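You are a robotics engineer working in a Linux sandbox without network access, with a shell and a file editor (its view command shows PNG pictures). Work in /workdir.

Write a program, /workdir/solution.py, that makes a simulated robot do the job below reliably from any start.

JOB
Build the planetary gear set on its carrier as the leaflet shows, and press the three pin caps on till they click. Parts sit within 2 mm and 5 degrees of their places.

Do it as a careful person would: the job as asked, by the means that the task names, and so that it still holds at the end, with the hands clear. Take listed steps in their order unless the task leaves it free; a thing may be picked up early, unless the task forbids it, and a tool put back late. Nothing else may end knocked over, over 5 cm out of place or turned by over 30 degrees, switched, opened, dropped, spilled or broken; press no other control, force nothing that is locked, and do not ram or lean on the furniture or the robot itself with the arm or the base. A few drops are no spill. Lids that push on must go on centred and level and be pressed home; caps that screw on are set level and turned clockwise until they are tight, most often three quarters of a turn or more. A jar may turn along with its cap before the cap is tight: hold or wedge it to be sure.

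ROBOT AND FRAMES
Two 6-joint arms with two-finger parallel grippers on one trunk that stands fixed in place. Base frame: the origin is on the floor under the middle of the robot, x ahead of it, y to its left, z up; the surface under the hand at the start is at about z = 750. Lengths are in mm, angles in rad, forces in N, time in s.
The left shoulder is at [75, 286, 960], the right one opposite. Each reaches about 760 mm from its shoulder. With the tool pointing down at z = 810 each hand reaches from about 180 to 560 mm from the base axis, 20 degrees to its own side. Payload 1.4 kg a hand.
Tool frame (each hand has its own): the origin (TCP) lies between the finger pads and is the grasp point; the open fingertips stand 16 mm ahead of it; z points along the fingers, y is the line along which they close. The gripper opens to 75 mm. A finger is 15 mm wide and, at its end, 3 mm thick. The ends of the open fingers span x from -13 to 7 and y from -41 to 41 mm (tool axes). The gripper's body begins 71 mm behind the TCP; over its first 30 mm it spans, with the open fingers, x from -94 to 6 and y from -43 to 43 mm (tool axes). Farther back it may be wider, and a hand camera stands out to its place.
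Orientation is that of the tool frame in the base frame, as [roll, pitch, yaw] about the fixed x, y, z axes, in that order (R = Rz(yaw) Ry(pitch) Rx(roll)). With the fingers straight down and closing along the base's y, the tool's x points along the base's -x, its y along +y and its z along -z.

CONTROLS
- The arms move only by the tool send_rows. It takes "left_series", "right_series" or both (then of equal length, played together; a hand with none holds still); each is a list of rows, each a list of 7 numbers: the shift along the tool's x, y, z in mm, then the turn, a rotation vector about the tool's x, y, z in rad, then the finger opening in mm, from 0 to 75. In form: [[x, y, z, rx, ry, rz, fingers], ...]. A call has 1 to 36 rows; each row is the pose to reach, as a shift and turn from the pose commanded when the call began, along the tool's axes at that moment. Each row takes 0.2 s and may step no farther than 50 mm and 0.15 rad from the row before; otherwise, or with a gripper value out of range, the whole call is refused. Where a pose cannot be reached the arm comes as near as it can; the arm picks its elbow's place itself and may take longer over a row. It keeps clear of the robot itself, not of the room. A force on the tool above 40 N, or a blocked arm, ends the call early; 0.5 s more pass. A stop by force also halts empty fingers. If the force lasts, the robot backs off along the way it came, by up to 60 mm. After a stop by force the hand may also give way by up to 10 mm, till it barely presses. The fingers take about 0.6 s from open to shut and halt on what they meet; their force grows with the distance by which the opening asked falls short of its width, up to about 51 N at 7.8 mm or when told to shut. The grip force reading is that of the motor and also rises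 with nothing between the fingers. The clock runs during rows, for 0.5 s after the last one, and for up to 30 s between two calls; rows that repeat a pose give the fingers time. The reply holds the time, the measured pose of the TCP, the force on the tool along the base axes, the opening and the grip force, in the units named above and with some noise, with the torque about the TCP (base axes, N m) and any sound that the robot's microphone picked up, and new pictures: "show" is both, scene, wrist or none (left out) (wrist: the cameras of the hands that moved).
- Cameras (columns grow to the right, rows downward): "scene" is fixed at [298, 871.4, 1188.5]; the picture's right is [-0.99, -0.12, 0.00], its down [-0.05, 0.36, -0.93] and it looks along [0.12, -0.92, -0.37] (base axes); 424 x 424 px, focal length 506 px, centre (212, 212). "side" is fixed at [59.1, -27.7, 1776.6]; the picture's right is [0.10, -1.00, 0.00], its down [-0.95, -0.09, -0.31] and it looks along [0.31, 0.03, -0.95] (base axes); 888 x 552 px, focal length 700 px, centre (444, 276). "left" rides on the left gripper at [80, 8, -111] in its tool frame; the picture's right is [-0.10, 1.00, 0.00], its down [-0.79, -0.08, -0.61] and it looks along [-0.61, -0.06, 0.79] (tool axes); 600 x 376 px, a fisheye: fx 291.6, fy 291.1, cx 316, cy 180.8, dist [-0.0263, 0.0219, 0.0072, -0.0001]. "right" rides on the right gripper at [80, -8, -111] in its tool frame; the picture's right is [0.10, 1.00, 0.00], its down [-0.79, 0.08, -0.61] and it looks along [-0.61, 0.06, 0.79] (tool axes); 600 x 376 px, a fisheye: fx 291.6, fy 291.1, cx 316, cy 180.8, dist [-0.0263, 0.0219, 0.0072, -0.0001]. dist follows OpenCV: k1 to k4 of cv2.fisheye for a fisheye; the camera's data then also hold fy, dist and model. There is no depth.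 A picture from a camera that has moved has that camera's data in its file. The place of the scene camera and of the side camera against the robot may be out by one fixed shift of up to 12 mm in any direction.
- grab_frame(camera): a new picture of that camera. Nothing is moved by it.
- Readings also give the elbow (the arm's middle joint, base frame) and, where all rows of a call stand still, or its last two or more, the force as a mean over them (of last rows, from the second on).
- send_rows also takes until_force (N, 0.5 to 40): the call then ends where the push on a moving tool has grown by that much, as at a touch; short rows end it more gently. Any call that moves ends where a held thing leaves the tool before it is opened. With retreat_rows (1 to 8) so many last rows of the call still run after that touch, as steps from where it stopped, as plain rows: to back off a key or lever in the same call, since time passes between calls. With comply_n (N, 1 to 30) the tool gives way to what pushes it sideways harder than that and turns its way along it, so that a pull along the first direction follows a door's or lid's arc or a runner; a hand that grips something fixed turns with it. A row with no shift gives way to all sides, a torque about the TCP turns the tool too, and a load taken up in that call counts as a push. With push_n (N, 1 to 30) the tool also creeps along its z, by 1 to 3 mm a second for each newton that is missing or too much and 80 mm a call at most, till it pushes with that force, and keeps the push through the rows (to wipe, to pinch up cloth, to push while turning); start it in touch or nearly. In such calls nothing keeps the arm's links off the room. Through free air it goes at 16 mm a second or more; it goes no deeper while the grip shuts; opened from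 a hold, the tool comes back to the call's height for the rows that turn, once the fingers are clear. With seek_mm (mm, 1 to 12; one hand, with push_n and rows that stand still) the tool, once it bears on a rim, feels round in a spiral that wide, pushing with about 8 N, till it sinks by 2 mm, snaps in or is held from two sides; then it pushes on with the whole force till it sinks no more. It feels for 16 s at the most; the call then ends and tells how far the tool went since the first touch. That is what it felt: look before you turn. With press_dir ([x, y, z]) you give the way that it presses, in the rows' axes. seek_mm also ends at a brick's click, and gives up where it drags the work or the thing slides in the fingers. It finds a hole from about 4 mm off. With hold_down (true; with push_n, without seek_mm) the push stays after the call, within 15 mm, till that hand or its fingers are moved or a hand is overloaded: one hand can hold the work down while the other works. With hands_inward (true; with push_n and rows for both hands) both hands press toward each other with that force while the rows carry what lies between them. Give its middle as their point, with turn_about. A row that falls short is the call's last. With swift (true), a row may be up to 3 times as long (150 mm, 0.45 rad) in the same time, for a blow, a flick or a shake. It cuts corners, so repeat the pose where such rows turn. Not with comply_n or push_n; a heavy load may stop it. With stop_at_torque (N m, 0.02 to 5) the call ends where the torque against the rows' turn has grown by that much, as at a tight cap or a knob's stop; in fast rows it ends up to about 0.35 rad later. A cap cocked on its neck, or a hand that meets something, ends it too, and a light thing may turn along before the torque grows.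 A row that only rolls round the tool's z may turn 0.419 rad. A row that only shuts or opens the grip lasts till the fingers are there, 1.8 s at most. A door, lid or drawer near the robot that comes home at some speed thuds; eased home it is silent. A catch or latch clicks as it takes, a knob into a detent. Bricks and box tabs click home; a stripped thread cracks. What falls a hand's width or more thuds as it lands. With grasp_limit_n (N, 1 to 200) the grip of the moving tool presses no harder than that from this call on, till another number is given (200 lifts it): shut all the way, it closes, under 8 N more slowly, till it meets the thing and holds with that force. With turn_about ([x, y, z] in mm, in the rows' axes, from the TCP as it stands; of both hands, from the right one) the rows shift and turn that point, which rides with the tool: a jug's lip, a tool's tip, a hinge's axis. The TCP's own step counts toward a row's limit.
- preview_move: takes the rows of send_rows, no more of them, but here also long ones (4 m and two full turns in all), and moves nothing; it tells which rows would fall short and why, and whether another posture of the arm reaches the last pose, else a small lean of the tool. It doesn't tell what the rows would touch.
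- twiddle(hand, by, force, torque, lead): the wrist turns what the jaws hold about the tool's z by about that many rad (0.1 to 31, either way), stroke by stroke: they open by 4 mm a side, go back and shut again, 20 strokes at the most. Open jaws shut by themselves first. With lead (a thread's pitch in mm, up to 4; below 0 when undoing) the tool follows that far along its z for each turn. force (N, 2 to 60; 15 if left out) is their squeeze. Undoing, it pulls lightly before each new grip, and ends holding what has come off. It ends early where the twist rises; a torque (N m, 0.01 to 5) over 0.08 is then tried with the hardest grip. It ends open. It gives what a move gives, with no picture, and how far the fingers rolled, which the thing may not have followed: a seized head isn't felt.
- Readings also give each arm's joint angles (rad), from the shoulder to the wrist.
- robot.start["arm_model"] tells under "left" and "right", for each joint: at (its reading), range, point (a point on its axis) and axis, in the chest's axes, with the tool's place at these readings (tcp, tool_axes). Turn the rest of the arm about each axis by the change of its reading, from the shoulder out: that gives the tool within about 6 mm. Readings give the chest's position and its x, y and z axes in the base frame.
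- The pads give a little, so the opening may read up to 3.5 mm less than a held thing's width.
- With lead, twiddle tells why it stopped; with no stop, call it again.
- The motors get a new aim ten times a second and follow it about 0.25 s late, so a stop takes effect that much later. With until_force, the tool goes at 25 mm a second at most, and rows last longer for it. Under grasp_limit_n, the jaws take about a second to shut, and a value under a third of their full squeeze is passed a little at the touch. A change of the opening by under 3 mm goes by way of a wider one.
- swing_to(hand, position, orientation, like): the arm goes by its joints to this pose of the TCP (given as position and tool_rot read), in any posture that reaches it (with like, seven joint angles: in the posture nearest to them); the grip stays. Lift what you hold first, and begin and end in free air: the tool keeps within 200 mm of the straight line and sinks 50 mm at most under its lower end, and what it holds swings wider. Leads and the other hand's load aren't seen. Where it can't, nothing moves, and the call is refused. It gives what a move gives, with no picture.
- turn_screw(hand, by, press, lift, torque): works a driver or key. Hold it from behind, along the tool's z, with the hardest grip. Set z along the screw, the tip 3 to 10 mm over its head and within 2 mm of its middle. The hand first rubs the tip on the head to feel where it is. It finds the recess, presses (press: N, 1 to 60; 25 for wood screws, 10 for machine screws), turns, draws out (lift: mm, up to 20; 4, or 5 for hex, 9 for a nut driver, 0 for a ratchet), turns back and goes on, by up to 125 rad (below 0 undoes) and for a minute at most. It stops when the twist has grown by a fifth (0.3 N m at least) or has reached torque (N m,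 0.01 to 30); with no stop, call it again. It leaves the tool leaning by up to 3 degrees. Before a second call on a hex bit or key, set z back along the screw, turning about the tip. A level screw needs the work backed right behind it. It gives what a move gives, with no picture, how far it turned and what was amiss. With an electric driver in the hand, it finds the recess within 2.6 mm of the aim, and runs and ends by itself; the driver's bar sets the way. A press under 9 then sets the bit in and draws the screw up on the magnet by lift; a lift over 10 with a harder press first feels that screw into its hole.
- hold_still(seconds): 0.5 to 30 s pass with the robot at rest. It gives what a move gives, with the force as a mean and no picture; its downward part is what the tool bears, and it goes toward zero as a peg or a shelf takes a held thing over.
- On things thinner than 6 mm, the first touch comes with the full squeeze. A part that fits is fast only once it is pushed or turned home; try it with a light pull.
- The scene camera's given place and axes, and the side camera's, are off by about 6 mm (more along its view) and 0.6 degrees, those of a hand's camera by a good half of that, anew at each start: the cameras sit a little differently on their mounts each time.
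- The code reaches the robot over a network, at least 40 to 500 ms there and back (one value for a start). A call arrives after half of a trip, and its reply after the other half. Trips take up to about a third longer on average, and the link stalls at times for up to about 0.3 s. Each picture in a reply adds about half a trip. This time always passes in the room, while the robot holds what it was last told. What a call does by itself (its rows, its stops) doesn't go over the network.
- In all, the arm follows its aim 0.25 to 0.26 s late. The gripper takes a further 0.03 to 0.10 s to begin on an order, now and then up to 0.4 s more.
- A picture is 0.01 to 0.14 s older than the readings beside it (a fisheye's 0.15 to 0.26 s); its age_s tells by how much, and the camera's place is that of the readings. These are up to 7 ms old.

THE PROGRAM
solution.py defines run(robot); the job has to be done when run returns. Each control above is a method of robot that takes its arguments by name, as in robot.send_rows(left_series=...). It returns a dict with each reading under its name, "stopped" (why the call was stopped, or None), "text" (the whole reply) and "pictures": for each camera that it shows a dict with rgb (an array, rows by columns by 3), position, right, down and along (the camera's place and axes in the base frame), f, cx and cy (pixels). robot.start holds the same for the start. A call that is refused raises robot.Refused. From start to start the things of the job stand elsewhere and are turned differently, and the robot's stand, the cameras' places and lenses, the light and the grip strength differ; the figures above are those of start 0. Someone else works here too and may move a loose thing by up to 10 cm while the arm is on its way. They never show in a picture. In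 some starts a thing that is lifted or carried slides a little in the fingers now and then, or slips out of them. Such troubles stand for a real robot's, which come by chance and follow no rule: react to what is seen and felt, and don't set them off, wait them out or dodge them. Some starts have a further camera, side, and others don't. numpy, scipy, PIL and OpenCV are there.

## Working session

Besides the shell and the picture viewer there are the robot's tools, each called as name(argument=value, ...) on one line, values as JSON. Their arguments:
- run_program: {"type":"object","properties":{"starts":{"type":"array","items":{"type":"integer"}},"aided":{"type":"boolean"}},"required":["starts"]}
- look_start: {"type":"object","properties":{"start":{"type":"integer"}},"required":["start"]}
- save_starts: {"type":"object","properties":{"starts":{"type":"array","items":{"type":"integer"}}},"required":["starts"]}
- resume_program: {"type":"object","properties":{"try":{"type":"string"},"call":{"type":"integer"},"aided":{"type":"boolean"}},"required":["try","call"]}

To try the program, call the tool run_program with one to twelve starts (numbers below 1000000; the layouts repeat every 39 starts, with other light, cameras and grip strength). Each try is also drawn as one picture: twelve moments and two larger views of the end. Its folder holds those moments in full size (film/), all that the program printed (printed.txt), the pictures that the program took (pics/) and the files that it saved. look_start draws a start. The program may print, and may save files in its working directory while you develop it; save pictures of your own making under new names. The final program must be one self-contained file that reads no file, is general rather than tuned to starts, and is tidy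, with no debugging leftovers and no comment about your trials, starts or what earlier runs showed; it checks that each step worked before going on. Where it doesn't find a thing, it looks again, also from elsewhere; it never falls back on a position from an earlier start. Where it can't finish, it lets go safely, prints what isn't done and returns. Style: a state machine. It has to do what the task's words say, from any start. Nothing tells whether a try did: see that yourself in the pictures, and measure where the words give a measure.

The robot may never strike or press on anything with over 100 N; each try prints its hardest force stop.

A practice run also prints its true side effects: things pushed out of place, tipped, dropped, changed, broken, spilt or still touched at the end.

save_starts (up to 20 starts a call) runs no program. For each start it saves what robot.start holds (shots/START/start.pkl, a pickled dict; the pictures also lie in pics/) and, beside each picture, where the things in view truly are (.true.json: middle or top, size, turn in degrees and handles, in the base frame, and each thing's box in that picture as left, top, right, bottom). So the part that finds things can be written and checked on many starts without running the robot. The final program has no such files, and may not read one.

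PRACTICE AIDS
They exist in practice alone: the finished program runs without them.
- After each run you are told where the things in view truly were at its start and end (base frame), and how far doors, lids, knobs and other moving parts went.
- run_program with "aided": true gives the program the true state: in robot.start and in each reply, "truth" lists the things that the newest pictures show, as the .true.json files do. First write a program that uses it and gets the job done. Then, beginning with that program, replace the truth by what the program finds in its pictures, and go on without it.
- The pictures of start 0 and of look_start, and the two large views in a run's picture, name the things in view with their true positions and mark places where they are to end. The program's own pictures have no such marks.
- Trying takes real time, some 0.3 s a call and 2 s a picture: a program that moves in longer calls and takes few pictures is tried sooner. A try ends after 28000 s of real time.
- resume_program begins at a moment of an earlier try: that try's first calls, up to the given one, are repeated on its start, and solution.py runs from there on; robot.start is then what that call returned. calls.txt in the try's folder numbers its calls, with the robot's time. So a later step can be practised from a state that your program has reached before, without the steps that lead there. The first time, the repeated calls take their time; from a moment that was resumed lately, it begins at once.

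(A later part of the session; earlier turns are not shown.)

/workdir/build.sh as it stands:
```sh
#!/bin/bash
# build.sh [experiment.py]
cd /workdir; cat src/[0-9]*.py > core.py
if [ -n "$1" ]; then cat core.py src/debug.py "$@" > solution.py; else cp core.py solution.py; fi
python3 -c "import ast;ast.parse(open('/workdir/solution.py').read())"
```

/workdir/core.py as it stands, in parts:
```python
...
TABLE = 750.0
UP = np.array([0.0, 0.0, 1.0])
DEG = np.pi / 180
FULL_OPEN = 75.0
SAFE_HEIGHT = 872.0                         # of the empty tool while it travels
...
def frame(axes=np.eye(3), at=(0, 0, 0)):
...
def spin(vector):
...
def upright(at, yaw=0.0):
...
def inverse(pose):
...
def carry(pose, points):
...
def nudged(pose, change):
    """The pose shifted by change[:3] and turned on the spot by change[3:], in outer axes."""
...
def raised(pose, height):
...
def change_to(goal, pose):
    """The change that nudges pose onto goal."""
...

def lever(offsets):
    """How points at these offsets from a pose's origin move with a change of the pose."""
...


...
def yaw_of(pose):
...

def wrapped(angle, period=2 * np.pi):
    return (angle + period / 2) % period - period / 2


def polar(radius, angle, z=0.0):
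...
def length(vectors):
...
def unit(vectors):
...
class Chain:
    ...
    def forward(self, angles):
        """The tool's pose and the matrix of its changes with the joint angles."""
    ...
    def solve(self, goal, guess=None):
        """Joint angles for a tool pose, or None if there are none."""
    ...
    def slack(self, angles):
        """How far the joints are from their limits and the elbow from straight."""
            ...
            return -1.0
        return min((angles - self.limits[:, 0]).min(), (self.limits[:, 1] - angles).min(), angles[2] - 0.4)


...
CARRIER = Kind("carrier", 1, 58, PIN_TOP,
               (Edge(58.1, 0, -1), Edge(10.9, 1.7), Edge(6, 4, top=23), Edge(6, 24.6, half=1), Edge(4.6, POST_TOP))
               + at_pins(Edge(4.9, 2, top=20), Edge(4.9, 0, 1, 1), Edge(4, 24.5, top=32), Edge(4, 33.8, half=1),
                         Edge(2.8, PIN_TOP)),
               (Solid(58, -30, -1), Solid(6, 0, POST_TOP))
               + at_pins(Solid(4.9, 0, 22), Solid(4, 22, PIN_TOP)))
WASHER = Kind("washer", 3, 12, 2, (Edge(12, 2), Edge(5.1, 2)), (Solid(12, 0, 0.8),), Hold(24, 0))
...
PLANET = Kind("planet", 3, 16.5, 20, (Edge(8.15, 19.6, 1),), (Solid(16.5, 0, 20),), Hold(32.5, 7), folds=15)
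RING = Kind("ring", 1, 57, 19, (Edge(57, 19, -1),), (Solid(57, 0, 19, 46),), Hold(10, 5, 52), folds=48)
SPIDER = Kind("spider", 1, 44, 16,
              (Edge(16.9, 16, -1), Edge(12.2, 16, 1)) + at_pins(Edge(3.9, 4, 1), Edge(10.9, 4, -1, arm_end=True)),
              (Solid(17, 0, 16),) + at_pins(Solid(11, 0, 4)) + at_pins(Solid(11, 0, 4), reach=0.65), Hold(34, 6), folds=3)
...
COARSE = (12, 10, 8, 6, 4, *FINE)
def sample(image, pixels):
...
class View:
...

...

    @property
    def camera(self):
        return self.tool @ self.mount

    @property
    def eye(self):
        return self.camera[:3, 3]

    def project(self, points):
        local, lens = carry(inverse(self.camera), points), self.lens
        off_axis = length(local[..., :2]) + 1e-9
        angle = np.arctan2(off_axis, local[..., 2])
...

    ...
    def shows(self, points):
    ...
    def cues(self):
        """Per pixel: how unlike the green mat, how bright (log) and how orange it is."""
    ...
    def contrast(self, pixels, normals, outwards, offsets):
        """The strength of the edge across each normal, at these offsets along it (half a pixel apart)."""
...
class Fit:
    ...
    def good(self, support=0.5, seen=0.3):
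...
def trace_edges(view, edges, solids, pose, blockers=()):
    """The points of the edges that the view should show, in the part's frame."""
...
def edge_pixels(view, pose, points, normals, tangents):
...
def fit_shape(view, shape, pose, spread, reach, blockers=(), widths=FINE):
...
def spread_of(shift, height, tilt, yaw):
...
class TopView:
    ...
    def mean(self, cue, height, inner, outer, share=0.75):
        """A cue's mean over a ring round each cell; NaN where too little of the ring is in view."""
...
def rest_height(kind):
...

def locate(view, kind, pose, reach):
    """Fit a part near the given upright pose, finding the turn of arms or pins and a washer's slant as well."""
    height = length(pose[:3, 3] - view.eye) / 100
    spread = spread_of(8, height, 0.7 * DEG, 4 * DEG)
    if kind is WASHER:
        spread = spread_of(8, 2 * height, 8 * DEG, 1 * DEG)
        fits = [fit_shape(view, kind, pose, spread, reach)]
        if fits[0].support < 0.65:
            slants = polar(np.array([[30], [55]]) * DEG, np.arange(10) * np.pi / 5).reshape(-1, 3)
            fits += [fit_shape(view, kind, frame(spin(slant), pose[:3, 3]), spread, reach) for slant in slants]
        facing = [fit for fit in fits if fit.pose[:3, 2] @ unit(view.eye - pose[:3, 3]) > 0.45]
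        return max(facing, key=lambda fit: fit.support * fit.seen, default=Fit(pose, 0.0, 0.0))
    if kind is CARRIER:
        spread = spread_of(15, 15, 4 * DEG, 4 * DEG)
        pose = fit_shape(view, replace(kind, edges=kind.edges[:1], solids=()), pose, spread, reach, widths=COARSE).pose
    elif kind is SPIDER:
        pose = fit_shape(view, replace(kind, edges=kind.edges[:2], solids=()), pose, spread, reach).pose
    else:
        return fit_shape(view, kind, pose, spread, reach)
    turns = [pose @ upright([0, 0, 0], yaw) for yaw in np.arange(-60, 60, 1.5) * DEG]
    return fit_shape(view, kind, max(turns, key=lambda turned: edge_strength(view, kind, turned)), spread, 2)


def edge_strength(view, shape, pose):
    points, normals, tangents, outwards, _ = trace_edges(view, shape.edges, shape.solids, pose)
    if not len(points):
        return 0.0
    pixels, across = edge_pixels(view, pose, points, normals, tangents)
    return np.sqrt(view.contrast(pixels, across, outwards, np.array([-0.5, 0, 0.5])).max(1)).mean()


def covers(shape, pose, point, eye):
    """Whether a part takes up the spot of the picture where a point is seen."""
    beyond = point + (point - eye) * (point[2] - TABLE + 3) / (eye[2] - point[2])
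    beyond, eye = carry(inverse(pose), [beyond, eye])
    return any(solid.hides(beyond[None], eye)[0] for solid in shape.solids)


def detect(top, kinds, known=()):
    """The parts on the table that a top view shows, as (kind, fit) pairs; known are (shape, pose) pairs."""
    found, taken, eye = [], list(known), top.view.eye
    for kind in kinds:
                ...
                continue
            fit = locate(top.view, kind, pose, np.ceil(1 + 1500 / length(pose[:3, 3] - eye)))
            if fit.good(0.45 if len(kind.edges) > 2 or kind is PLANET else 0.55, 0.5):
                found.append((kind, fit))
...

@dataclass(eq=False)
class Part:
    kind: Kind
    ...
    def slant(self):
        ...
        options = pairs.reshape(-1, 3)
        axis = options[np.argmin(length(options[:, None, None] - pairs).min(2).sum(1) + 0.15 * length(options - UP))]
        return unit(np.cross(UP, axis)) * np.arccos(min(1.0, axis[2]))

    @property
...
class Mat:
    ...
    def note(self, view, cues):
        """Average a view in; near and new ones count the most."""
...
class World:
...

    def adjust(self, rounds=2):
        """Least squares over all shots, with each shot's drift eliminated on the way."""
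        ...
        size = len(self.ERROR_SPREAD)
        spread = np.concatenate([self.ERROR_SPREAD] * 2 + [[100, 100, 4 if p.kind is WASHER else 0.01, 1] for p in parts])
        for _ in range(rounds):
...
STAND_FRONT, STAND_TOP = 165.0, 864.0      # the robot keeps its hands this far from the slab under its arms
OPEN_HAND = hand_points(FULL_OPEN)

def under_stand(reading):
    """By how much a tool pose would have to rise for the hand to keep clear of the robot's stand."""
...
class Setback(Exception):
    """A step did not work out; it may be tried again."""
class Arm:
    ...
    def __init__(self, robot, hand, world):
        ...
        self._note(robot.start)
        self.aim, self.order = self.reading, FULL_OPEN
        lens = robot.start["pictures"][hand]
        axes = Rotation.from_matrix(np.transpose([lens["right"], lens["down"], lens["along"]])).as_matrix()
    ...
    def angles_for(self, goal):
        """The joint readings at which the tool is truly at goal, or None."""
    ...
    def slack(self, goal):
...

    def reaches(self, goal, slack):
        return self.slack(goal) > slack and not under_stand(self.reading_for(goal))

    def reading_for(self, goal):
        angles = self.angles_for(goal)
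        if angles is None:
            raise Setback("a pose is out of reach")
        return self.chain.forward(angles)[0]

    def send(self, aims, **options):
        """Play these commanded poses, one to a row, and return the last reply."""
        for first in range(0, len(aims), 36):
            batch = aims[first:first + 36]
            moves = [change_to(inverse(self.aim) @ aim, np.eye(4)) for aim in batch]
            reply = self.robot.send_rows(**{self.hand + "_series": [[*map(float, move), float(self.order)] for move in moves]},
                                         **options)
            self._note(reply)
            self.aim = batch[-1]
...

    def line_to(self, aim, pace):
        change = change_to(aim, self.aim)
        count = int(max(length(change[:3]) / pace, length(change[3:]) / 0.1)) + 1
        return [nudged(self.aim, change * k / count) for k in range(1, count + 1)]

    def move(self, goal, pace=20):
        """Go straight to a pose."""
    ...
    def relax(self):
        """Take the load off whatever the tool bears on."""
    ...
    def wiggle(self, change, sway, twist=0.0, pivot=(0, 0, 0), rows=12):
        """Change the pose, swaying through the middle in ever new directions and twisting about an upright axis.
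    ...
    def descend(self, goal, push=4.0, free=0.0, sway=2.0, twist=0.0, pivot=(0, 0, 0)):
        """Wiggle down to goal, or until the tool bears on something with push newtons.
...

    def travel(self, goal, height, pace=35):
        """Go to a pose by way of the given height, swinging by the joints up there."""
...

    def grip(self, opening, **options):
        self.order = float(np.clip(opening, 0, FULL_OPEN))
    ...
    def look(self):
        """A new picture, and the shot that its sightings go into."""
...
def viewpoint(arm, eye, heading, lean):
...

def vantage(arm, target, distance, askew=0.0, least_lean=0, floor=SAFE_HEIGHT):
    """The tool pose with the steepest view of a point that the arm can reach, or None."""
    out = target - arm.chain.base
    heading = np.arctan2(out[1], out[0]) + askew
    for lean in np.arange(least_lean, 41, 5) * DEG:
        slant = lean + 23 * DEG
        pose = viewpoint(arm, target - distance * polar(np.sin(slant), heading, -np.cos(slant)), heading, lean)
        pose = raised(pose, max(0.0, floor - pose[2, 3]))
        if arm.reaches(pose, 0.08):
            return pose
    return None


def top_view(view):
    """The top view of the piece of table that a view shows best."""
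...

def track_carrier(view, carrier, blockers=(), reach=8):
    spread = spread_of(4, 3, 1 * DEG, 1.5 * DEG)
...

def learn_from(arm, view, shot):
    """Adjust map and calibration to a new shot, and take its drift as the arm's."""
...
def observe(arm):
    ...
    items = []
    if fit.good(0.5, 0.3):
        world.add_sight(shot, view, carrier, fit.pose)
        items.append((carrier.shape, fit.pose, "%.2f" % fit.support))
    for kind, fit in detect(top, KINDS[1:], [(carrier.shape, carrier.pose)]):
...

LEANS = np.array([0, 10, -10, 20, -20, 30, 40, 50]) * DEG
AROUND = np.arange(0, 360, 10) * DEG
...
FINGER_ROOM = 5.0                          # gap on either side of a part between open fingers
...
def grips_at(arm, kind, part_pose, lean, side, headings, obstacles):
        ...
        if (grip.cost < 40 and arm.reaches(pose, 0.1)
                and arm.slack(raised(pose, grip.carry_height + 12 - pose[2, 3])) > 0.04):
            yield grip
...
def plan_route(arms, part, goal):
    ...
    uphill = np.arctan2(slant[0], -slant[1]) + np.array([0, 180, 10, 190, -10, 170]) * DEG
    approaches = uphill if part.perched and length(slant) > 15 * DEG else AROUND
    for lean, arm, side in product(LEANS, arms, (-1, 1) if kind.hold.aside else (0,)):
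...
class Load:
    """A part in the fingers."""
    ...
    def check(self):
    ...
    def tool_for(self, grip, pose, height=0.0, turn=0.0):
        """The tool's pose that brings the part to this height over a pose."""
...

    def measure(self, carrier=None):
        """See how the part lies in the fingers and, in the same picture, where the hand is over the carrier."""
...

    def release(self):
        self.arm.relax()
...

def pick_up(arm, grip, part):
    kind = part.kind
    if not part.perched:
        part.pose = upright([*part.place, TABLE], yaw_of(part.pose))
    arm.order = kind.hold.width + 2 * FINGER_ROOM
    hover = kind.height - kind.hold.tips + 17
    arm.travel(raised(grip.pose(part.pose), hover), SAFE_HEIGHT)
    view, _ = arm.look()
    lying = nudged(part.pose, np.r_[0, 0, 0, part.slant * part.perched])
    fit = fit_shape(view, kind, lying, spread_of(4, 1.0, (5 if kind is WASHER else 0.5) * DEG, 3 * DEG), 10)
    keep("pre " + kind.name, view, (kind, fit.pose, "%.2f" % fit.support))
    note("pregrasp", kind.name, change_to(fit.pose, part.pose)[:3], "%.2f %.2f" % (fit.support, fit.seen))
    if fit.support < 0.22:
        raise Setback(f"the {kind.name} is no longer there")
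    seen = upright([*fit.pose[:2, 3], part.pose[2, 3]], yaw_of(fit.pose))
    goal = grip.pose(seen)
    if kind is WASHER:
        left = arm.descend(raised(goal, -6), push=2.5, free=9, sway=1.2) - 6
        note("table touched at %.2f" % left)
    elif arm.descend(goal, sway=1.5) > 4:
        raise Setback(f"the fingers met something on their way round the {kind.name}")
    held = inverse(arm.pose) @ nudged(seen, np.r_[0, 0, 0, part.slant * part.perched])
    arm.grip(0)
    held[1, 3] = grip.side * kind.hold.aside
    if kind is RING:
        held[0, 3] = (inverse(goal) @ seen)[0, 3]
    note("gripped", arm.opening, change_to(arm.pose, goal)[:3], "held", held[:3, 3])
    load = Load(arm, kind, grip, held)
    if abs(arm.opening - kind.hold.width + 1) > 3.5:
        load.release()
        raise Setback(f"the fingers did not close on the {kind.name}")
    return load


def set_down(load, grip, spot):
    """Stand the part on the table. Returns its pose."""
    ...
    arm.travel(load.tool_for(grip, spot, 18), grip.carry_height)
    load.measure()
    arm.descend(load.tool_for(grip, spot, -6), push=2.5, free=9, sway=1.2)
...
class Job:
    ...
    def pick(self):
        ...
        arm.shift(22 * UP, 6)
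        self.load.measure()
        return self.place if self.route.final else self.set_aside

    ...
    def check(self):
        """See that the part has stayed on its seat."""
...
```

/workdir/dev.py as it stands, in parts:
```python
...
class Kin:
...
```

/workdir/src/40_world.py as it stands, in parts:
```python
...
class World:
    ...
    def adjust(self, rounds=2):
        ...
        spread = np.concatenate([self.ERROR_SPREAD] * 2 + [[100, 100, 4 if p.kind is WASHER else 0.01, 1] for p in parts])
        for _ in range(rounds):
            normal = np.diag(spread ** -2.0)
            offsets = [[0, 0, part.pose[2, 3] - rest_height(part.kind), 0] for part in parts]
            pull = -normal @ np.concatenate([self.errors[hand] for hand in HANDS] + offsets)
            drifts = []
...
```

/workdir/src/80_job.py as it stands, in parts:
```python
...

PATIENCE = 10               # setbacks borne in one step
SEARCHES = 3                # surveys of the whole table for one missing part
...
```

```bash
cd /workdir; python3 - <<'E'
import re
def sub(f,a,b,n=1):
    s=open(f).read()
    assert s.count(a)>=1,(f,a)
    open(f,'w').write(s.replace(a,b) if n==0 else s.replace(a,b,n))
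def between(f,a,b,new):
    s=open(f).read();i=s.index(a);j=s.index(b,i) if b else len(s)
    open(f,'w').write(s[:i]+new+s[j:])
B,V,W,A,S,P,H,J=['src/%s.py'%n for n in '10_base 30_view 40_world 50_arm 55_scout 60_plan 70_handle 80_job'.split()]
sub(B,"angles[2] - 0.4)","angles[2] - 0.35)")
sub(B,'''def lever(offsets):''','''def stride(goal, pose, pace):
    """How many rows it takes from a pose to goal."""
    change = change_to(goal, pose)
    return max(length(change[:3]) / pace, length(change[3:]) / 0.1)


def straight(start, goal, pace):
    """The rows' poses from start to goal."""
    count = int(stride(goal, start, pace)) + 1
    return [nudged(start, change_to(goal, start) * k / count) for k in range(1, count + 1)]


def lever(offsets):''')

# ---- arm
between(A,"    def reaches(self, goal, slack):","    def reading_for",'''    def reaches(self, goal, slack):
        """Whether the tool gets there with the hand clear of the robot's stand and of the arm's own shoulder."""
        if self.slack(goal) < slack or any(stride(goal, barred, 10) < 2 for barred in self.barred):
            return False
        reading = self.reading_for(goal)
        return not under_stand(reading) and length(carry(reading, OPEN_HAND) - self.chain.base * [1, 1, 0] - carry(reading, OPEN_HAND) * UP).min() > SHOULDER_ROOM

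    def overhead(self, pose, height):
        """The joint readings for a pose raised to a height, and drawn in if that is too far; or None."""
        inwards = unit((self.chain.base - pose[:3, 3]) * [1, 1, 0])
        for back in (0, 15, 30, 50):
            angles = self.angles_for(nudged(pose, np.r_[back * inwards + max(0.0, height - pose[2, 3]) * UP, 0, 0, 0]))
            if self.chain.slack(angles) > 0.02:
                return angles
        return None

''')
sub(A,'''        return not under_stand(reading) and length(carry(reading, OPEN_HAND) - self.chain.base * [1, 1, 0] - carry(reading, OPEN_HAND) * UP).min() > SHOULDER_ROOM
''','''        return not under_stand(reading) and length((carry(reading, OPEN_HAND) - self.chain.base)[:, :2]).min() > SHOULDER_ROOM
''')
sub(A,"OPEN_HAND = hand","SHOULDER_ROOM = 70.0                       # and this far from the axis of their own shoulder\nOPEN_HAND = hand")
sub(A,"        self.aim, self.order = self.reading, FULL_OPEN\n","        self.aim, self.order, self.barred = self.reading, FULL_OPEN, []\n")
between(A,"    def line_to(self","    def move(self",'''    def line_to(self, aim, pace):
        return straight(self.aim, aim, pace)

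''')
between(A,"    def travel(self","    def grip(self",'''    def swing(self, stops, pace):
        """The rows' poses from one set of joint readings to another, without a dip and over the stand."""
        poses = [self.chain.forward(angles)[0] for angles in np.linspace(*stops, 81)]
        floor, index = np.linspace(poses[0][2, 3], poses[-1][2, 3], 81), np.arange(81)
        needs = [max(under_stand(pose), z - pose[2, 3]) for pose, z in zip(poses, floor)]
        poses = [raised(pose, np.max(needs - 2.0 * abs(index - k))) for k, pose in enumerate(poses)]
        rows = np.cumsum([0] + [stride(b, a, pace) for a, b in zip(poses, poses[1:])])
        return [poses[k] for k in np.searchsorted(rows, np.linspace(0, rows[-1], int(rows[-1]) + 2) - 1e-9)]

    def travel(self, goal, height, pace=35):
        """Go to a pose by way of the given height, swinging by the joints up there."""
        if length(self.aim[:3, 3] - self.reading[:3, 3]) > 12:
            self.relax()
        self.drift = np.zeros(6)
        stops = [self.overhead(pose, height) for pose in (self.pose, goal)]
        if any(angles is None for angles in stops):
            raise Setback("the way is out of reach")
        swing = self.swing(stops, pace)
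        reply = self.send(self.line_to(swing[0], pace) + swing[1:-1] + swing[-1:] + straight(swing[-1], self.reading_for(goal), pace))
        if reply["stopped"]:
            raise Setback(reply["stopped"])
        if length(self.pose[:3, 3] - goal[:3, 3]) > 25:
            self.barred.append(goal)
            raise Setback("the arm did not get there")
        self.free_force = self.force[2]

''')
sub(A,"swing[1:-1] + swing[-1:]","swing[1:]")
sub(P,"and arm.slack(raised(pose, grip.carry_height + 12 - pose[2, 3])) > 0.04):","and arm.slack(raised(pose, 30)) > 0.02 and arm.overhead(pose, grip.carry_height) is not None):")
sub(P,"30, 40, 50]) * DEG","30, -30, 40, 50, 52]) * DEG")

# ---- scouting
between(S,"def vantage(","def top_view",'''def vantage(arm, target, distance, askew=0.0, least_lean=0, floor=SAFE_HEIGHT):
    """The reachable tool pose with a view of a point that is most like the one asked for, or None."""
    out = target - arm.chain.base
    for turn, lean in product((0, 40, -40, 80, -80), least_lean + np.r_[0:41:5, -10, -20]):
        heading, slant = np.arctan2(out[1], out[0]) + askew + turn * DEG, (lean + 23) * DEG
        pose = viewpoint(arm, target - distance * polar(np.sin(slant), heading, -np.cos(slant)), heading, lean * DEG)
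        pose = raised(pose, max(0.0, floor - pose[2, 3], under_stand(pose) + 25 * (under_stand(raised(pose, -25)) > 0)))
        if arm.reaches(pose, 0.08):
            return pose
    return None


''')
sub(S,"under_stand(pose) + 25 * (under_stand(raised(pose, -25)) > 0)","under_stand(nudged(pose, np.array([-20, 0, -20, 0, 0, 0])))")
between(S,"def track_carrier(","def learn_from",'''def track_carrier(view, carrier, blockers=()):
    """Fit the carrier with what has been built on it; it may have been turned a little on its stand."""
    spread = spread_of(4, 3, 1 * DEG, 1.5 * DEG)
    fit = fit_shape(view, carrier.shape, carrier.pose, spread, 8, blockers)
    pose = best_turn(view, carrier.shape, fit.pose, 12, blockers)
    if abs(wrapped(yaw_of(pose) - yaw_of(fit.pose))) > 1 * DEG:
        return max(fit, fit_shape(view, carrier.shape, pose, spread, 2, blockers), key=lambda fit: fit.support)
    return fit


''')
between(V,"def locate(","def covers(",'''def locate(view, kind, pose, reach):
    """Fit a part near the given upright pose, finding the turn of arms or pins as well."""
    spread = spread_of(8, length(pose[:3, 3] - view.eye) / 100, 0.7 * DEG, 4 * DEG)
    if kind is CARRIER:
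        spread = spread_of(15, 15, 4 * DEG, 4 * DEG)
        pose = fit_shape(view, replace(kind, edges=kind.edges[:1], solids=()), pose, spread, reach, widths=COARSE).pose
    elif kind is SPIDER:
        pose = fit_shape(view, replace(kind, edges=kind.edges[:2], solids=()), pose, spread, reach).pose
    else:
        return fit_shape(view, kind, pose, spread, reach)
    return fit_shape(view, kind, best_turn(view, kind, pose, 60), spread, 2)


def locate_washer(view, orange, pose, reach):
    """Fit a washer, which may lie aslant, starting from the outline of its patch of colour."""
    sight = view.eye - pose[:3, 3]
    axes = np.linalg.svd(sight[None])[2][1:]
    pixels = view.project(pose[:3, 3] + (np.dstack(np.mgrid[-80:81, -80:81])[..., ::-1] / 4) @ axes)
    outline = max(cv2.findContours(np.uint8(sample(orange, pixels) > 0.6), cv2.RETR_EXTERNAL, cv2.CHAIN_APPROX_NONE)[0],
                  key=len, default=[])
    flat = fit_shape(view, WASHER, pose, spread_of(8, length(sight) / 50, 8 * DEG, DEG), reach)
    if flat.support > 0.65 or len(outline) < 100:
        return flat
    middle, (narrow, wide), angle = cv2.fitEllipse(outline)
    local = (outline[:, 0] - middle) @ spin(angle * DEG * UP)[:2, :2]
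    miss = (1 - 1 / length(local / [narrow / 2, wide / 2])) * length(local) / 4
    centre = pose[:3, 3] + (np.array(middle) - 80) / 4 @ axes
    if not 90 < wide < 112 or narrow > 0.8 * wide or not view.shows(centre + polar(15, np.arange(8) * np.pi / 4)[:, :2] @ axes).all():
        return flat
    slant = np.arccos(np.clip((narrow - 8) / (wide - 4), 0, 1))
    axis = unit(sight) * np.cos(slant) + polar(np.sin(slant), angle * DEG)[:2] @ axes
    axis = max(axis, 2 * (axis @ unit(sight)) * unit(sight) - axis, key=lambda axis: axis[2])
    return Fit(frame(spin(turn_from_upright(axis)), centre - axis), float(np.mean(np.abs(miss) < 0.5)), 1.0)


def best_turn(view, shape, pose, degrees, blockers=()):
    """The pose turned about its axis, by so many degrees at most, to where the edges are strongest."""
    turns = [pose @ upright([0, 0, 0], yaw) for yaw in np.arange(-degrees, degrees + 1, 1.5) * DEG]
    return max(turns, key=lambda turned: edge_strength(view, shape, turned, blockers))


def edge_strength(view, shape, pose, blockers):
    points, normals, tangents, outwards, _ = trace_edges(view, shape.edges, shape.solids, pose, blockers)
    if not len(points):
        return 0.0
    pixels, across = edge_pixels(view, pose, points, normals, tangents)
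    return np.sqrt(view.contrast(pixels, across, outwards, np.array([-0.5, 0, 0.5])).max(1)).mean()


''')
sub(V,'''            fit = locate(top.view, kind, pose, np.ceil(1 + 1500 / length(pose[:3, 3] - eye)))
''','''            reach = np.ceil(1 + 1500 / length(pose[:3, 3] - eye))
            fit = locate_washer(view, top.cues[..., top.ORANGE], pose, reach) if kind is WASHER else locate(view, kind, pose, reach)
''')
sub(V,"found, taken, eye = [], list(known), top.view.eye","found, taken, view, eye = [], list(known), top.view, top.view.eye")
sub(B,'''def wrapped(''','''def turn_from_upright(axis):
    return unit(np.cross(UP, axis)) * np.arccos(np.clip(axis[2], -1, 1))


def wrapped(''')
sub(W,'''        axis = options[np.argmin(length(options[:, None, None] - pairs).min(2).sum(1) + 0.15 * length(options - UP))]
        return unit(np.cross(UP, axis)) * np.arccos(min(1.0, axis[2]))
''','''        misses = length(options[:, None, None] - pairs).min(2).sum(1) + 0.15 * length(options - UP)
        return turn_from_upright(options[misses.argmin()])
''')
sub(W,"4 if p.kind is WASHER else 0.01","6 if p.kind is WASHER else 0.01")
sub(W,'''    def adjust(self, rounds=2):''','''    def turn(self, part, angle):
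        """Note that a part has been turned; earlier sightings stay with the points that they were of."""
        part.pose = part.pose @ upright([0, 0, 0], angle)
        for shot in self.shots:
            shot.sights = [(owner, point @ spin(angle * UP) if owner is part else point, ray) for owner, point, ray in shot.sights]

    def adjust(self, rounds=2):''')

# ---- handling
between(H,"    def measure(self","    def release(self",'''    def gauge(self):
        """See how the part lies in the fingers while it still stands where it was."""
        view, _ = self.arm.look()
        fit = fit_shape(view, self.kind, view.tool @ self.held, spread_of(2, 0.2, 0.7 * DEG, 2 * DEG), 8)
        moved = change_to(inverse(view.tool) @ fit.pose, self.held)
        note("gauge", moved[:3], moved[3:] / DEG, "%.2f %.2f" % (fit.support, fit.seen)); keep("gauge " + self.kind.name, view, (self.kind, fit.pose, "%.2f" % fit.support))
        if fit.support > 0.25:
            self.held = inverse(view.tool) @ fit.pose

    def watch(self, carrier=None):
        """See whether the part has slid down in the fingers and, in the same picture, where the hand is over the carrier."""
        self.check()
        view, _ = self.arm.look()
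        pose, spread = view.tool @ self.held, spread_of(0.3, 2, 0.7 * DEG, 1 * DEG)
        fits = [fit_shape(view, self.kind, raised(pose, -slide), spread, 2) for slide in (0, 3, 6, 9)]
        fit = max(fits, key=lambda fit: fit.support - 0.12 * (pose[2, 3] - fit.pose[2, 3] > 2))
        items = [(self.kind, fit.pose, "%.2f" % fit.support)]
        note("held", " ".join("%.1f:%.2f" % (f.pose[2, 3] - pose[2, 3], f.support) for f in fits), change_to(fit.pose, pose)[:2], change_to(fit.pose, pose)[3:] / DEG)
        if fit.support > 0.3 and pose[2, 3] - fit.pose[2, 3] > 2:
            self.held = inverse(view.tool) @ fit.pose
            say("SLID")
        if carrier:
            fit = track_carrier(view, carrier, [(view.tool @ self.held, self.kind.solids)])
            items.append((carrier.shape, fit.pose, "%.2f" % fit.support))
            note("carrier", change_to(fit.pose, carrier.pose)[:3], change_to(fit.pose, carrier.pose)[3:] / DEG, "%.2f %.2f" % (fit.support, fit.seen))
            if fit.good(0.3, 0.1):
                follow_turn(self.arm.world, carrier, fit)
                self.arm.drift = self.arm.drift + change_to(carrier.pose @ inverse(fit.pose) @ view.tool, view.tool)
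        keep("held " + self.kind.name, view, *items)

''')
sub(S,"def learn_from(",'''def follow_turn(world, carrier, fit):
    angle = wrapped(yaw_of(fit.pose) - yaw_of(carrier.pose))
    if abs(angle) > 1.5 * DEG and fit.support > 0.4:
        say("carrier turned %.1f" % (angle / DEG))
        world.turn(carrier, angle)


def learn_from(''')
sub(S,'''    if fit.good(0.5, 0.3):
''','''    if fit.good(0.5, 0.3):
        follow_turn(world, carrier, fit)
''')
between(H,"def pick_up(","def set_down(",'''def pick_up(arm, grip, part):
    """Close the fingers on a part where a last look shows it."""
    kind = part.kind
    seen = part.pose if part.perched else upright([*part.place, TABLE], yaw_of(part.pose))
    arm.order = kind.hold.width + 2 * FINGER_ROOM
    arm.travel(raised(grip.pose(seen), kind.height - kind.hold.tips + 17 + 12 * part.aslant), SAFE_HEIGHT)
    if not part.aslant:
        view, _ = arm.look()
        fit = fit_shape(view, kind, seen, spread_of(4, 0.5, 0.5 * DEG, 3 * DEG), 10)
        keep("pre " + kind.name, view, (kind, fit.pose, "%.2f" % fit.support))
        note("pregrasp", kind.name, change_to(fit.pose, seen)[:3], "%.2f %.2f" % (fit.support, fit.seen))
        if fit.support < 0.22:
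            raise Setback(f"the {kind.name} is no longer there")
        seen = upright([*fit.pose[:2, 3], seen[2, 3]], yaw_of(fit.pose))
    goal = grip.pose(seen)
    if kind is WASHER:
        left = arm.descend(raised(goal, -6), push=2.5, free=9, sway=1.2) - 6
        note("table touched at %.2f" % left)
    elif arm.descend(goal, sway=1.5) > 4:
        raise Setback(f"the fingers met something on their way round the {kind.name}")
    load = Load(arm, kind, grip, inverse(arm.pose) @ seen)
    arm.grip(0)
    load.held[1, 3] = grip.side * kind.hold.aside
    if kind is RING:
        load.held[0, 3] = (inverse(goal) @ seen)[0, 3] - 4
    note("gripped", arm.opening, change_to(arm.pose, goal)[:3], "held", load.held[:3, 3])
    if abs(arm.opening - kind.hold.width + 1) > 3.5:
        load.release()
        raise Setback(f"the fingers did not close on the {kind.name}")
    load.gauge()
    return load


''')
sub(H,"load.measure(","load.watch(",0)
sub(J,"        self.load.measure()\n","        self.load.check()\n")
between(W,"    @property\n    def perched","@dataclass(eq=False)\nclass Shot",'''    @property
    def aslant(self):
        return length(self.slant) > 15 * DEG and self.pose[2, 3] > TABLE + 1.5

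    @property
    def perched(self):
        """Whether it lies on or against something."""
        return self.aslant or self.pose[2, 3] > TABLE + 4


''')
sub(P,"uphill if part.perched and length(slant) > 15 * DEG else AROUND","uphill if part.aslant else AROUND")
E
timeout 500 python3 - <<'E'
from show import *
from evaldet import show
for run,P in (('017_start99',[380,-108,760.]),):
  D=views(run);P=np.array(P)
  for v in D['VIEWS'][:75]:
    if v['tag']!='observe' or v['n']<20: continue
    vw=v['view']
    if vw.shows(P) and length(vw.eye-P)<330:
        F=detect(top_view(vw),[WASHER])
        print(v['n'],[('%.2f'%f.support,f.pose[:3,3].round(),(turn_from_upright(f.pose[:3,2])[:2]/DEG).round()) for k,f in F if length(f.pose[:3,3]-P)<25])
E
```

```text
28 []
34 [('0.81', array([ 385., -110.,  752.]), array([-1., 48.]))]
42 [('0.92', array([ 381., -104.,  750.]), array([ 2., 49.]))]
51 []
53 []
73 []
113 [('0.92', array([ 378., -108.,  749.]), array([ 0., 52.]))]
115 [('0.91', array([ 376., -106.,  750.]), array([-2., 54.]))]
206 [('0.95', array([ 379., -109.,  749.]), array([-0., 53.]))]
208 [('0.87', array([ 379., -107.,  750.]), array([ 31., -39.]))]
245 [('0.93', array([ 383., -111.,  751.]), array([-1., 50.]))]
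247 [('0.87', array([ 380., -108.,  750.]), array([-0., 52.]))]
249 [('0.95', array([ 383., -112.,  751.]), array([-2., 50.]))]
251 [('0.80', array([ 381., -109.,  751.]), array([ 0., 50.]))]
253 [('0.86', array([ 380., -108.,  750.]), array([-1., 52.]))]
255 [('0.80', array([ 382., -112.,  751.]), array([-3., 49.]))]
257 [('0.87', array([ 382., -109.,  750.]), array([-1., 51.]))]
259 [('0.89', array([ 381., -109.,  751.]), array([-2., 49.]))]
261 [('0.88', array([ 380., -108.,  750.]), array([-1., 52.]))]
```

```bash
cd /workdir; python3 - <<'E'
def sub(f,a,b,n=1):
    s=open(f).read()
    assert s.count(a)>=1,(f,a)
    open(f,'w').write(s.replace(a,b) if n==0 else s.replace(a,b,n))
W='src/40_world.py'
sub(W,"return length(self.slant) > 15 * DEG and self.pose[2, 3] > TABLE + 1.5","return length(self.slant) > 15 * DEG")
sub(W,"            offsets = [[0, 0, part.pose[2, 3] - rest_height(part.kind), 0] for part in parts]\n","            offsets = [[0, 0, part.pose[2, 3] - rest, 0] for part, rest in zip(parts, rests)]\n")
sub(W,"        for _ in range(rounds):\n","        rests = [rest_height(p.kind) + p.aslant * p.kind.radius * np.sin(length(p.slant)) for p in parts]\n        for _ in range(rounds):\n")
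E
cat > e6.py <<'E'
LEAFLET = (LEAFLET[0], LEAFLET[3], LEAFLET[6], LEAFLET[7], LEAFLET[11])
plain_insert = insert
RNG = np.random.default_rng(int(os.getcwd().split('start')[-1]))
def pattern(name, kind, call, a0):
    k = np.arange(1, 25); th = {WASHER: 9, PLANET: 5, SPIDER: 3}[kind] * DEG
    d = np.zeros((24, 3)); t = np.zeros((24, 3))
    if name in ('star2', 'nut'): d = polar(2.5 * np.sin(k * np.pi / 3), a0 + (24 * call + k) * 17 * DEG)
    if name == 'star6': d = polar(6 * np.sin(k * np.pi / 4), a0 + (24 * call + k) * 11 * DEG)
    if name == 'spiral': d = polar(7 * np.sin(k * np.pi / 24), a0 + call * 2.4 + k * 45 * DEG)
    if name == 'scoop':
        u = a0 + 2.4 * (2 * call + (k > 12))
        d = polar(5 * np.tile([.4, .8, 1, .5, 0, -.5, -1, -1, -1, -1, -.5, 0], 2), u)
        t = polar(th * np.tile([.33, .67, 1, 1, 1, 1, 1, .75, .5, .25, 0, 0], 2), u + np.pi / 2)
    if name == 'nut': t = polar(th * np.minimum(1, np.minimum(k, 24 - k) / 3), a0 + call * 2.4 + k * 30 * DEG)
    t[:, 2] = {WASHER: 0, PLANET: 6, SPIDER: 2}[kind] * DEG * np.sin(k * np.pi / 6)
    return d, t
def play(arm, base, pivot, d, t):
    p = carry(base, pivot)
    return arm.send([frame(spin(r), p + s) @ frame(at=-p) @ base for s, r in zip(d, t)])
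def insert(load, grip, carrier, step):
    arm, kind = load.arm, load.kind
    if kind in (WASHER, PLANET, SPIDER):
        seat = carrier.pose @ upright(step.seat); top = step.entry - step.seat[2]; block = {WASHER: 22, PLANET: 20, SPIDER: 12.5}[kind]
        arm.travel(load.tool_for(grip, seat, top + 19), grip.carry_height)
        load.watch(carrier); arm.descend(load.tool_for(grip, seat, top + 8)); load.watch(carrier)
        arm.descend(load.tool_for(grip, seat, top + 3))
        lead = change_to(arm.aim, arm.reading) * [1, 1, 0, 1, 1, 1] * 0.7; pivot = load.held[:3, 3]
        if kind is WASHER: arm.descend(load.tool_for(grip, seat, 29), free=20)
        order = list(RNG.permutation(['star2', 'star6', 'spiral', 'scoop', 'nut', 'peck'])) * 2; tries = 0
        while order and tries < 18:
            tries += 1; name = order[0]; off = polar({WASHER: 1.5, PLANET: 2.0, SPIDER: 1.5}[kind], RNG.uniform(0, 7))
            turn = {WASHER: 0, PLANET: RNG.uniform(-12, 12), SPIDER: RNG.uniform(-2.5, 2.5)}[kind] * DEG
            goal = load.tool_for(grip, frame(seat[:3, :3], seat[:3, 3] + off), -3, turn)
            def height(): return arm.pose[2, 3] - goal[2, 3] - 3
            up = nudged(arm.reading_for(raised(goal, block + 14)), lead)
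            arm.wiggle(change_to(up, arm.aim), 1.5)
            if height() < block + 2:
                arm.wiggle(np.array([0, 0, 5., 0, 0, 0]), 2.5)
            h0 = arm.descend(raised(goal, block - 3), 3.5, 30 if kind is WASHER else 10, 1.0) + block - 6
            load.check()
            if h0 < block - 3:
                say('TRIAL', kind.name, 'direct', 0, grip.lean / DEG); continue
            order.pop(0); base = arm.aim; a0 = RNG.uniform(0, 7); used = 9; at0 = change_to(arm.pose, load.tool_for(grip, seat, 0, turn))[:2]
            for call in range(4):
                if name == 'peck':
                    for peck in range(3):
                        k = np.arange(1, 9); new = nudged(base, np.r_[polar(3.5 * np.sqrt(RNG.uniform()), RNG.uniform(0, 7)), 0, 0, 0])
                        if kind is not WASHER:
                            p = carry(new, pivot); new = upright(p, RNG.uniform(-1, 1) * (12 if kind is PLANET else 3) * DEG) @ frame(at=-p) @ new
                        c = change_to(new, arm.aim)
                        arm.send([raised(nudged(arm.aim, c * np.clip((j - 1) / 3, 0, 1)), z) for j, z in zip(k, [9, 17, 19, 19, 14, 8, 3, 0])])
                        if height() < h0 - 2.5: break
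                else:
                    play(arm, base, pivot, *pattern(name, kind, call, a0))
                if height() < h0 - 2.5:
                    used = call + 1; break
            say('TRIAL', kind.name, name, used, grip.lean / DEG, 'h0 %.1f h %.1f' % (h0, height()), at0, change_to(arm.pose, load.tool_for(grip, seat, 0, turn))[:2], arm.force)
        up = nudged(arm.reading_for(load.tool_for(grip, seat, top + 14)), lead)
        arm.wiggle(change_to(up, arm.aim), 1.5)
        if kind is SPIDER: raise SystemExit
    global insert
    plain_insert(load, grip, carrier, step)
_run = run
def run(robot):
    try: _run(robot)
    except SystemExit: pass
E
sed -i '/^    global insert/d' e6.py; sed -i 's/^PATIENCE = 10 /PATIENCE = 10 /' src/80_job.py; cat >> e6.py <<'E'
PATIENCE = 2
def checkpoint(job, state): note('STATE', state.__name__)
E
./build.sh dev_run.py e6.py; python3 - <<'E'
from show import *
job,st=load('runs/017_start88/ck_727.pkl',None)
for a in job.arms: a.barred=[]
ld=job.load;a=ld.arm;step=job.steps[0];g=ld.tool_for(job.route.put,job.seat,step.entry-step.seat[2]+19)
def send(aims,**k):
    p=[a.aim]+aims;print(len(aims),max(length(change_to(y,x)[:3]) for x,y in zip(p,p[1:])),max(length(change_to(y,x)[3:]) for x,y in zip(p,p[1:])));a.aim=a.reading=aims[-1];a.angles=a.chain.solve(a.aim);return dict(stopped=None)
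a.send=send;t=time.time();a.travel(g,job.route.put.carry_height);print(time.time()-t)
for P in ([190,85,750],[184,-100,750],[210,286,750],[700,200,750]):
    v=vantage(a,np.array(P,float),215);print(P,v is not None and (v[:3,3],np.arccos(-v[2,2])/DEG,np.arctan2(-v[1,0],-v[0,0])/DEG));a.travel(v,872)
E
```

```text
26 26.238746667569714 0.10697155505653842
0.02646613121032715
[190, 85, 750] (array([180.52,  83.91, 900.  ]), np.float64(0.0), np.float64(-58.840695491655616))
18 26.15474004256124 0.11963391114241778
[184, -100, 750] (array([174.54, -98.78, 900.  ]), np.float64(0.0), np.float64(-72.77656380886854))
8 33.17621283321432 0.04559514551628412
[210, 286, 750] (array([220.26, 276.33, 872.  ]), np.float64(10.000000000000012), np.float64(-5.332158881659557))
15 38.17364053598906 0.10410514189488786
[700, 200, 750] (array([646.41, 199.59, 872.  ]), np.float64(35.0), np.float64(-8.880659150520245))
15 37.55913088055202 0.07864023095428854
```

```bash
cd /workdir && ls && wc -l src/*.py && cat build.sh && cat e6.py
```

```text
ba.py
body.py
build.sh
cfg.py
core.py
dev.py
dev_run.py
e1.py
e2.py
e3.py
e4.py
e5.py
e6.py
evaldet.py
evalmap.py
explib.py
lib.py
mont.py
pics
refine.py
runs
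shots
show.py
solution.py
src
start0
summ.py
v
zoom.py
  160 src/10_base.py
  153 src/20_shapes.py
  319 src/30_view.py
  186 src/40_world.py
  190 src/50_arm.py
  147 src/55_scout.py
  123 src/60_plan.py
  167 src/70_handle.py
  193 src/80_job.py
   51 src/debug.py
 1689 total
#!/bin/bash
# build.sh [experiment.py]
cd /workdir; cat src/[0-9]*.py > core.py
if [ -n "$1" ]; then cat core.py src/debug.py "$@" > solution.py; else cp core.py solution.py; fi
python3 -c "import ast;ast.parse(open('/workdir/solution.py').read())"
LEAFLET = (LEAFLET[0], LEAFLET[3], LEAFLET[6], LEAFLET[7], LEAFLET[11])
plain_insert = insert
RNG = np.random.default_rng(int(os.getcwd().split('start')[-1]))
def pattern(name, kind, call, a0):
    k = np.arange(1, 25); th = {WASHER: 9, PLANET: 5, SPIDER: 3}[kind] * DEG
    d = np.zeros((24, 3)); t = np.zeros((24, 3))
    if name in ('star2', 'nut'): d = polar(2.5 * np.sin(k * np.pi / 3), a0 + (24 * call + k) * 17 * DEG)
    if name == 'star6': d = polar(6 * np.sin(k * np.pi / 4), a0 + (24 * call + k) * 11 * DEG)
    if name == 'spiral': d = polar(7 * np.sin(k * np.pi / 24), a0 + call * 2.4 + k * 45 * DEG)
    if name == 'scoop':
        u = a0 + 2.4 * (2 * call + (k > 12))
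        d = polar(5 * np.tile([.4, .8, 1, .5, 0, -.5, -1, -1, -1, -1, -.5, 0], 2), u)
        t = polar(th * np.tile([.33, .67, 1, 1, 1, 1, 1, .75, .5, .25, 0, 0], 2), u + np.pi / 2)
    if name == 'nut': t = polar(th * np.minimum(1, np.minimum(k, 24 - k) / 3), a0 + call * 2.4 + k * 30 * DEG)
    t[:, 2] = {WASHER: 0, PLANET: 6, SPIDER: 2}[kind] * DEG * np.sin(k * np.pi / 6)
    return d, t
def play(arm, base, pivot, d, t):
    p = carry(base, pivot)
    return arm.send([frame(spin(r), p + s) @ frame(at=-p) @ base for s, r in zip(d, t)])
def insert(load, grip, carrier, step):
    arm, kind = load.arm, load.kind
    if kind in (WASHER, PLANET, SPIDER):
        seat = carrier.pose @ upright(step.seat); top = step.entry - step.seat[2]; block = {WASHER: 22, PLANET: 20, SPIDER: 12.5}[kind]
        arm.travel(load.tool_for(grip, seat, top + 19), grip.carry_height)
        load.watch(carrier); arm.descend(load.tool_for(grip, seat, top + 8)); load.watch(carrier)
        arm.descend(load.tool_for(grip, seat, top + 3))
        lead = change_to(arm.aim, arm.reading) * [1, 1, 0, 1, 1, 1] * 0.7; pivot = load.held[:3, 3]
        if kind is WASHER: arm.descend(load.tool_for(grip, seat, 29), free=20)
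        order = list(RNG.permutation(['star2', 'star6', 'spiral', 'scoop', 'nut', 'peck'])) * 2; tries = 0
        while order and tries < 18:
            tries += 1; name = order[0]; off = polar({WASHER: 1.5, PLANET: 2.0, SPIDER: 1.5}[kind], RNG.uniform(0, 7))
            turn = {WASHER: 0, PLANET: RNG.uniform(-12, 12), SPIDER: RNG.uniform(-2.5, 2.5)}[kind] * DEG
            goal = load.tool_for(grip, frame(seat[:3, :3], seat[:3, 3] + off), -3, turn)
            def height(): return arm.pose[2, 3] - goal[2, 3] - 3
            up = nudged(arm.reading_for(raised(goal, block + 14)), lead)
            arm.wiggle(change_to(up, arm.aim), 1.5)
            if height() < block + 2:
                arm.wiggle(np.array([0, 0, 5., 0, 0, 0]), 2.5)
            h0 = arm.descend(raised(goal, block - 3), 3.5, 30 if kind is WASHER else 10, 1.0) + block - 6
            load.check()
            if h0 < block - 3:
                say('TRIAL', kind.name, 'direct', 0, grip.lean / DEG); continue
            order.pop(0); base = arm.aim; a0 = RNG.uniform(0, 7); used = 9; at0 = change_to(arm.pose, load.tool_for(grip, seat, 0, turn))[:2]
            for call in range(4):
                if name == 'peck':
                    for peck in range(3):
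                        k = np.arange(1, 9); new = nudged(base, np.r_[polar(3.5 * np.sqrt(RNG.uniform()), RNG.uniform(0, 7)), 0, 0, 0])
                        if kind is not WASHER:
                            p = carry(new, pivot); new = upright(p, RNG.uniform(-1, 1) * (12 if kind is PLANET else 3) * DEG) @ frame(at=-p) @ new
                        c = change_to(new, arm.aim)
                        arm.send([raised(nudged(arm.aim, c * np.clip((j - 1) / 3, 0, 1)), z) for j, z in zip(k, [9, 17, 19, 19, 14, 8, 3, 0])])
                        if height() < h0 - 2.5: break
                else:
                    play(arm, base, pivot, *pattern(name, kind, call, a0))
                if height() < h0 - 2.5:
                    used = call + 1; break
            say('TRIAL', kind.name, name, used, grip.lean / DEG, 'h0 %.1f h %.1f' % (h0, height()), at0, change_to(arm.pose, load.tool_for(grip, seat, 0, turn))[:2], arm.force)
        up = nudged(arm.reading_for(load.tool_for(grip, seat, top + 14)), lead)
        arm.wiggle(change_to(up, arm.aim), 1.5)
        if kind is SPIDER: raise SystemExit
    plain_insert(load, grip, carrier, step)
_run = run
def run(robot):
    try: _run(robot)
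    except SystemExit: pass
PATIENCE = 2
def checkpoint(job, state): note('STATE', state.__name__)
```

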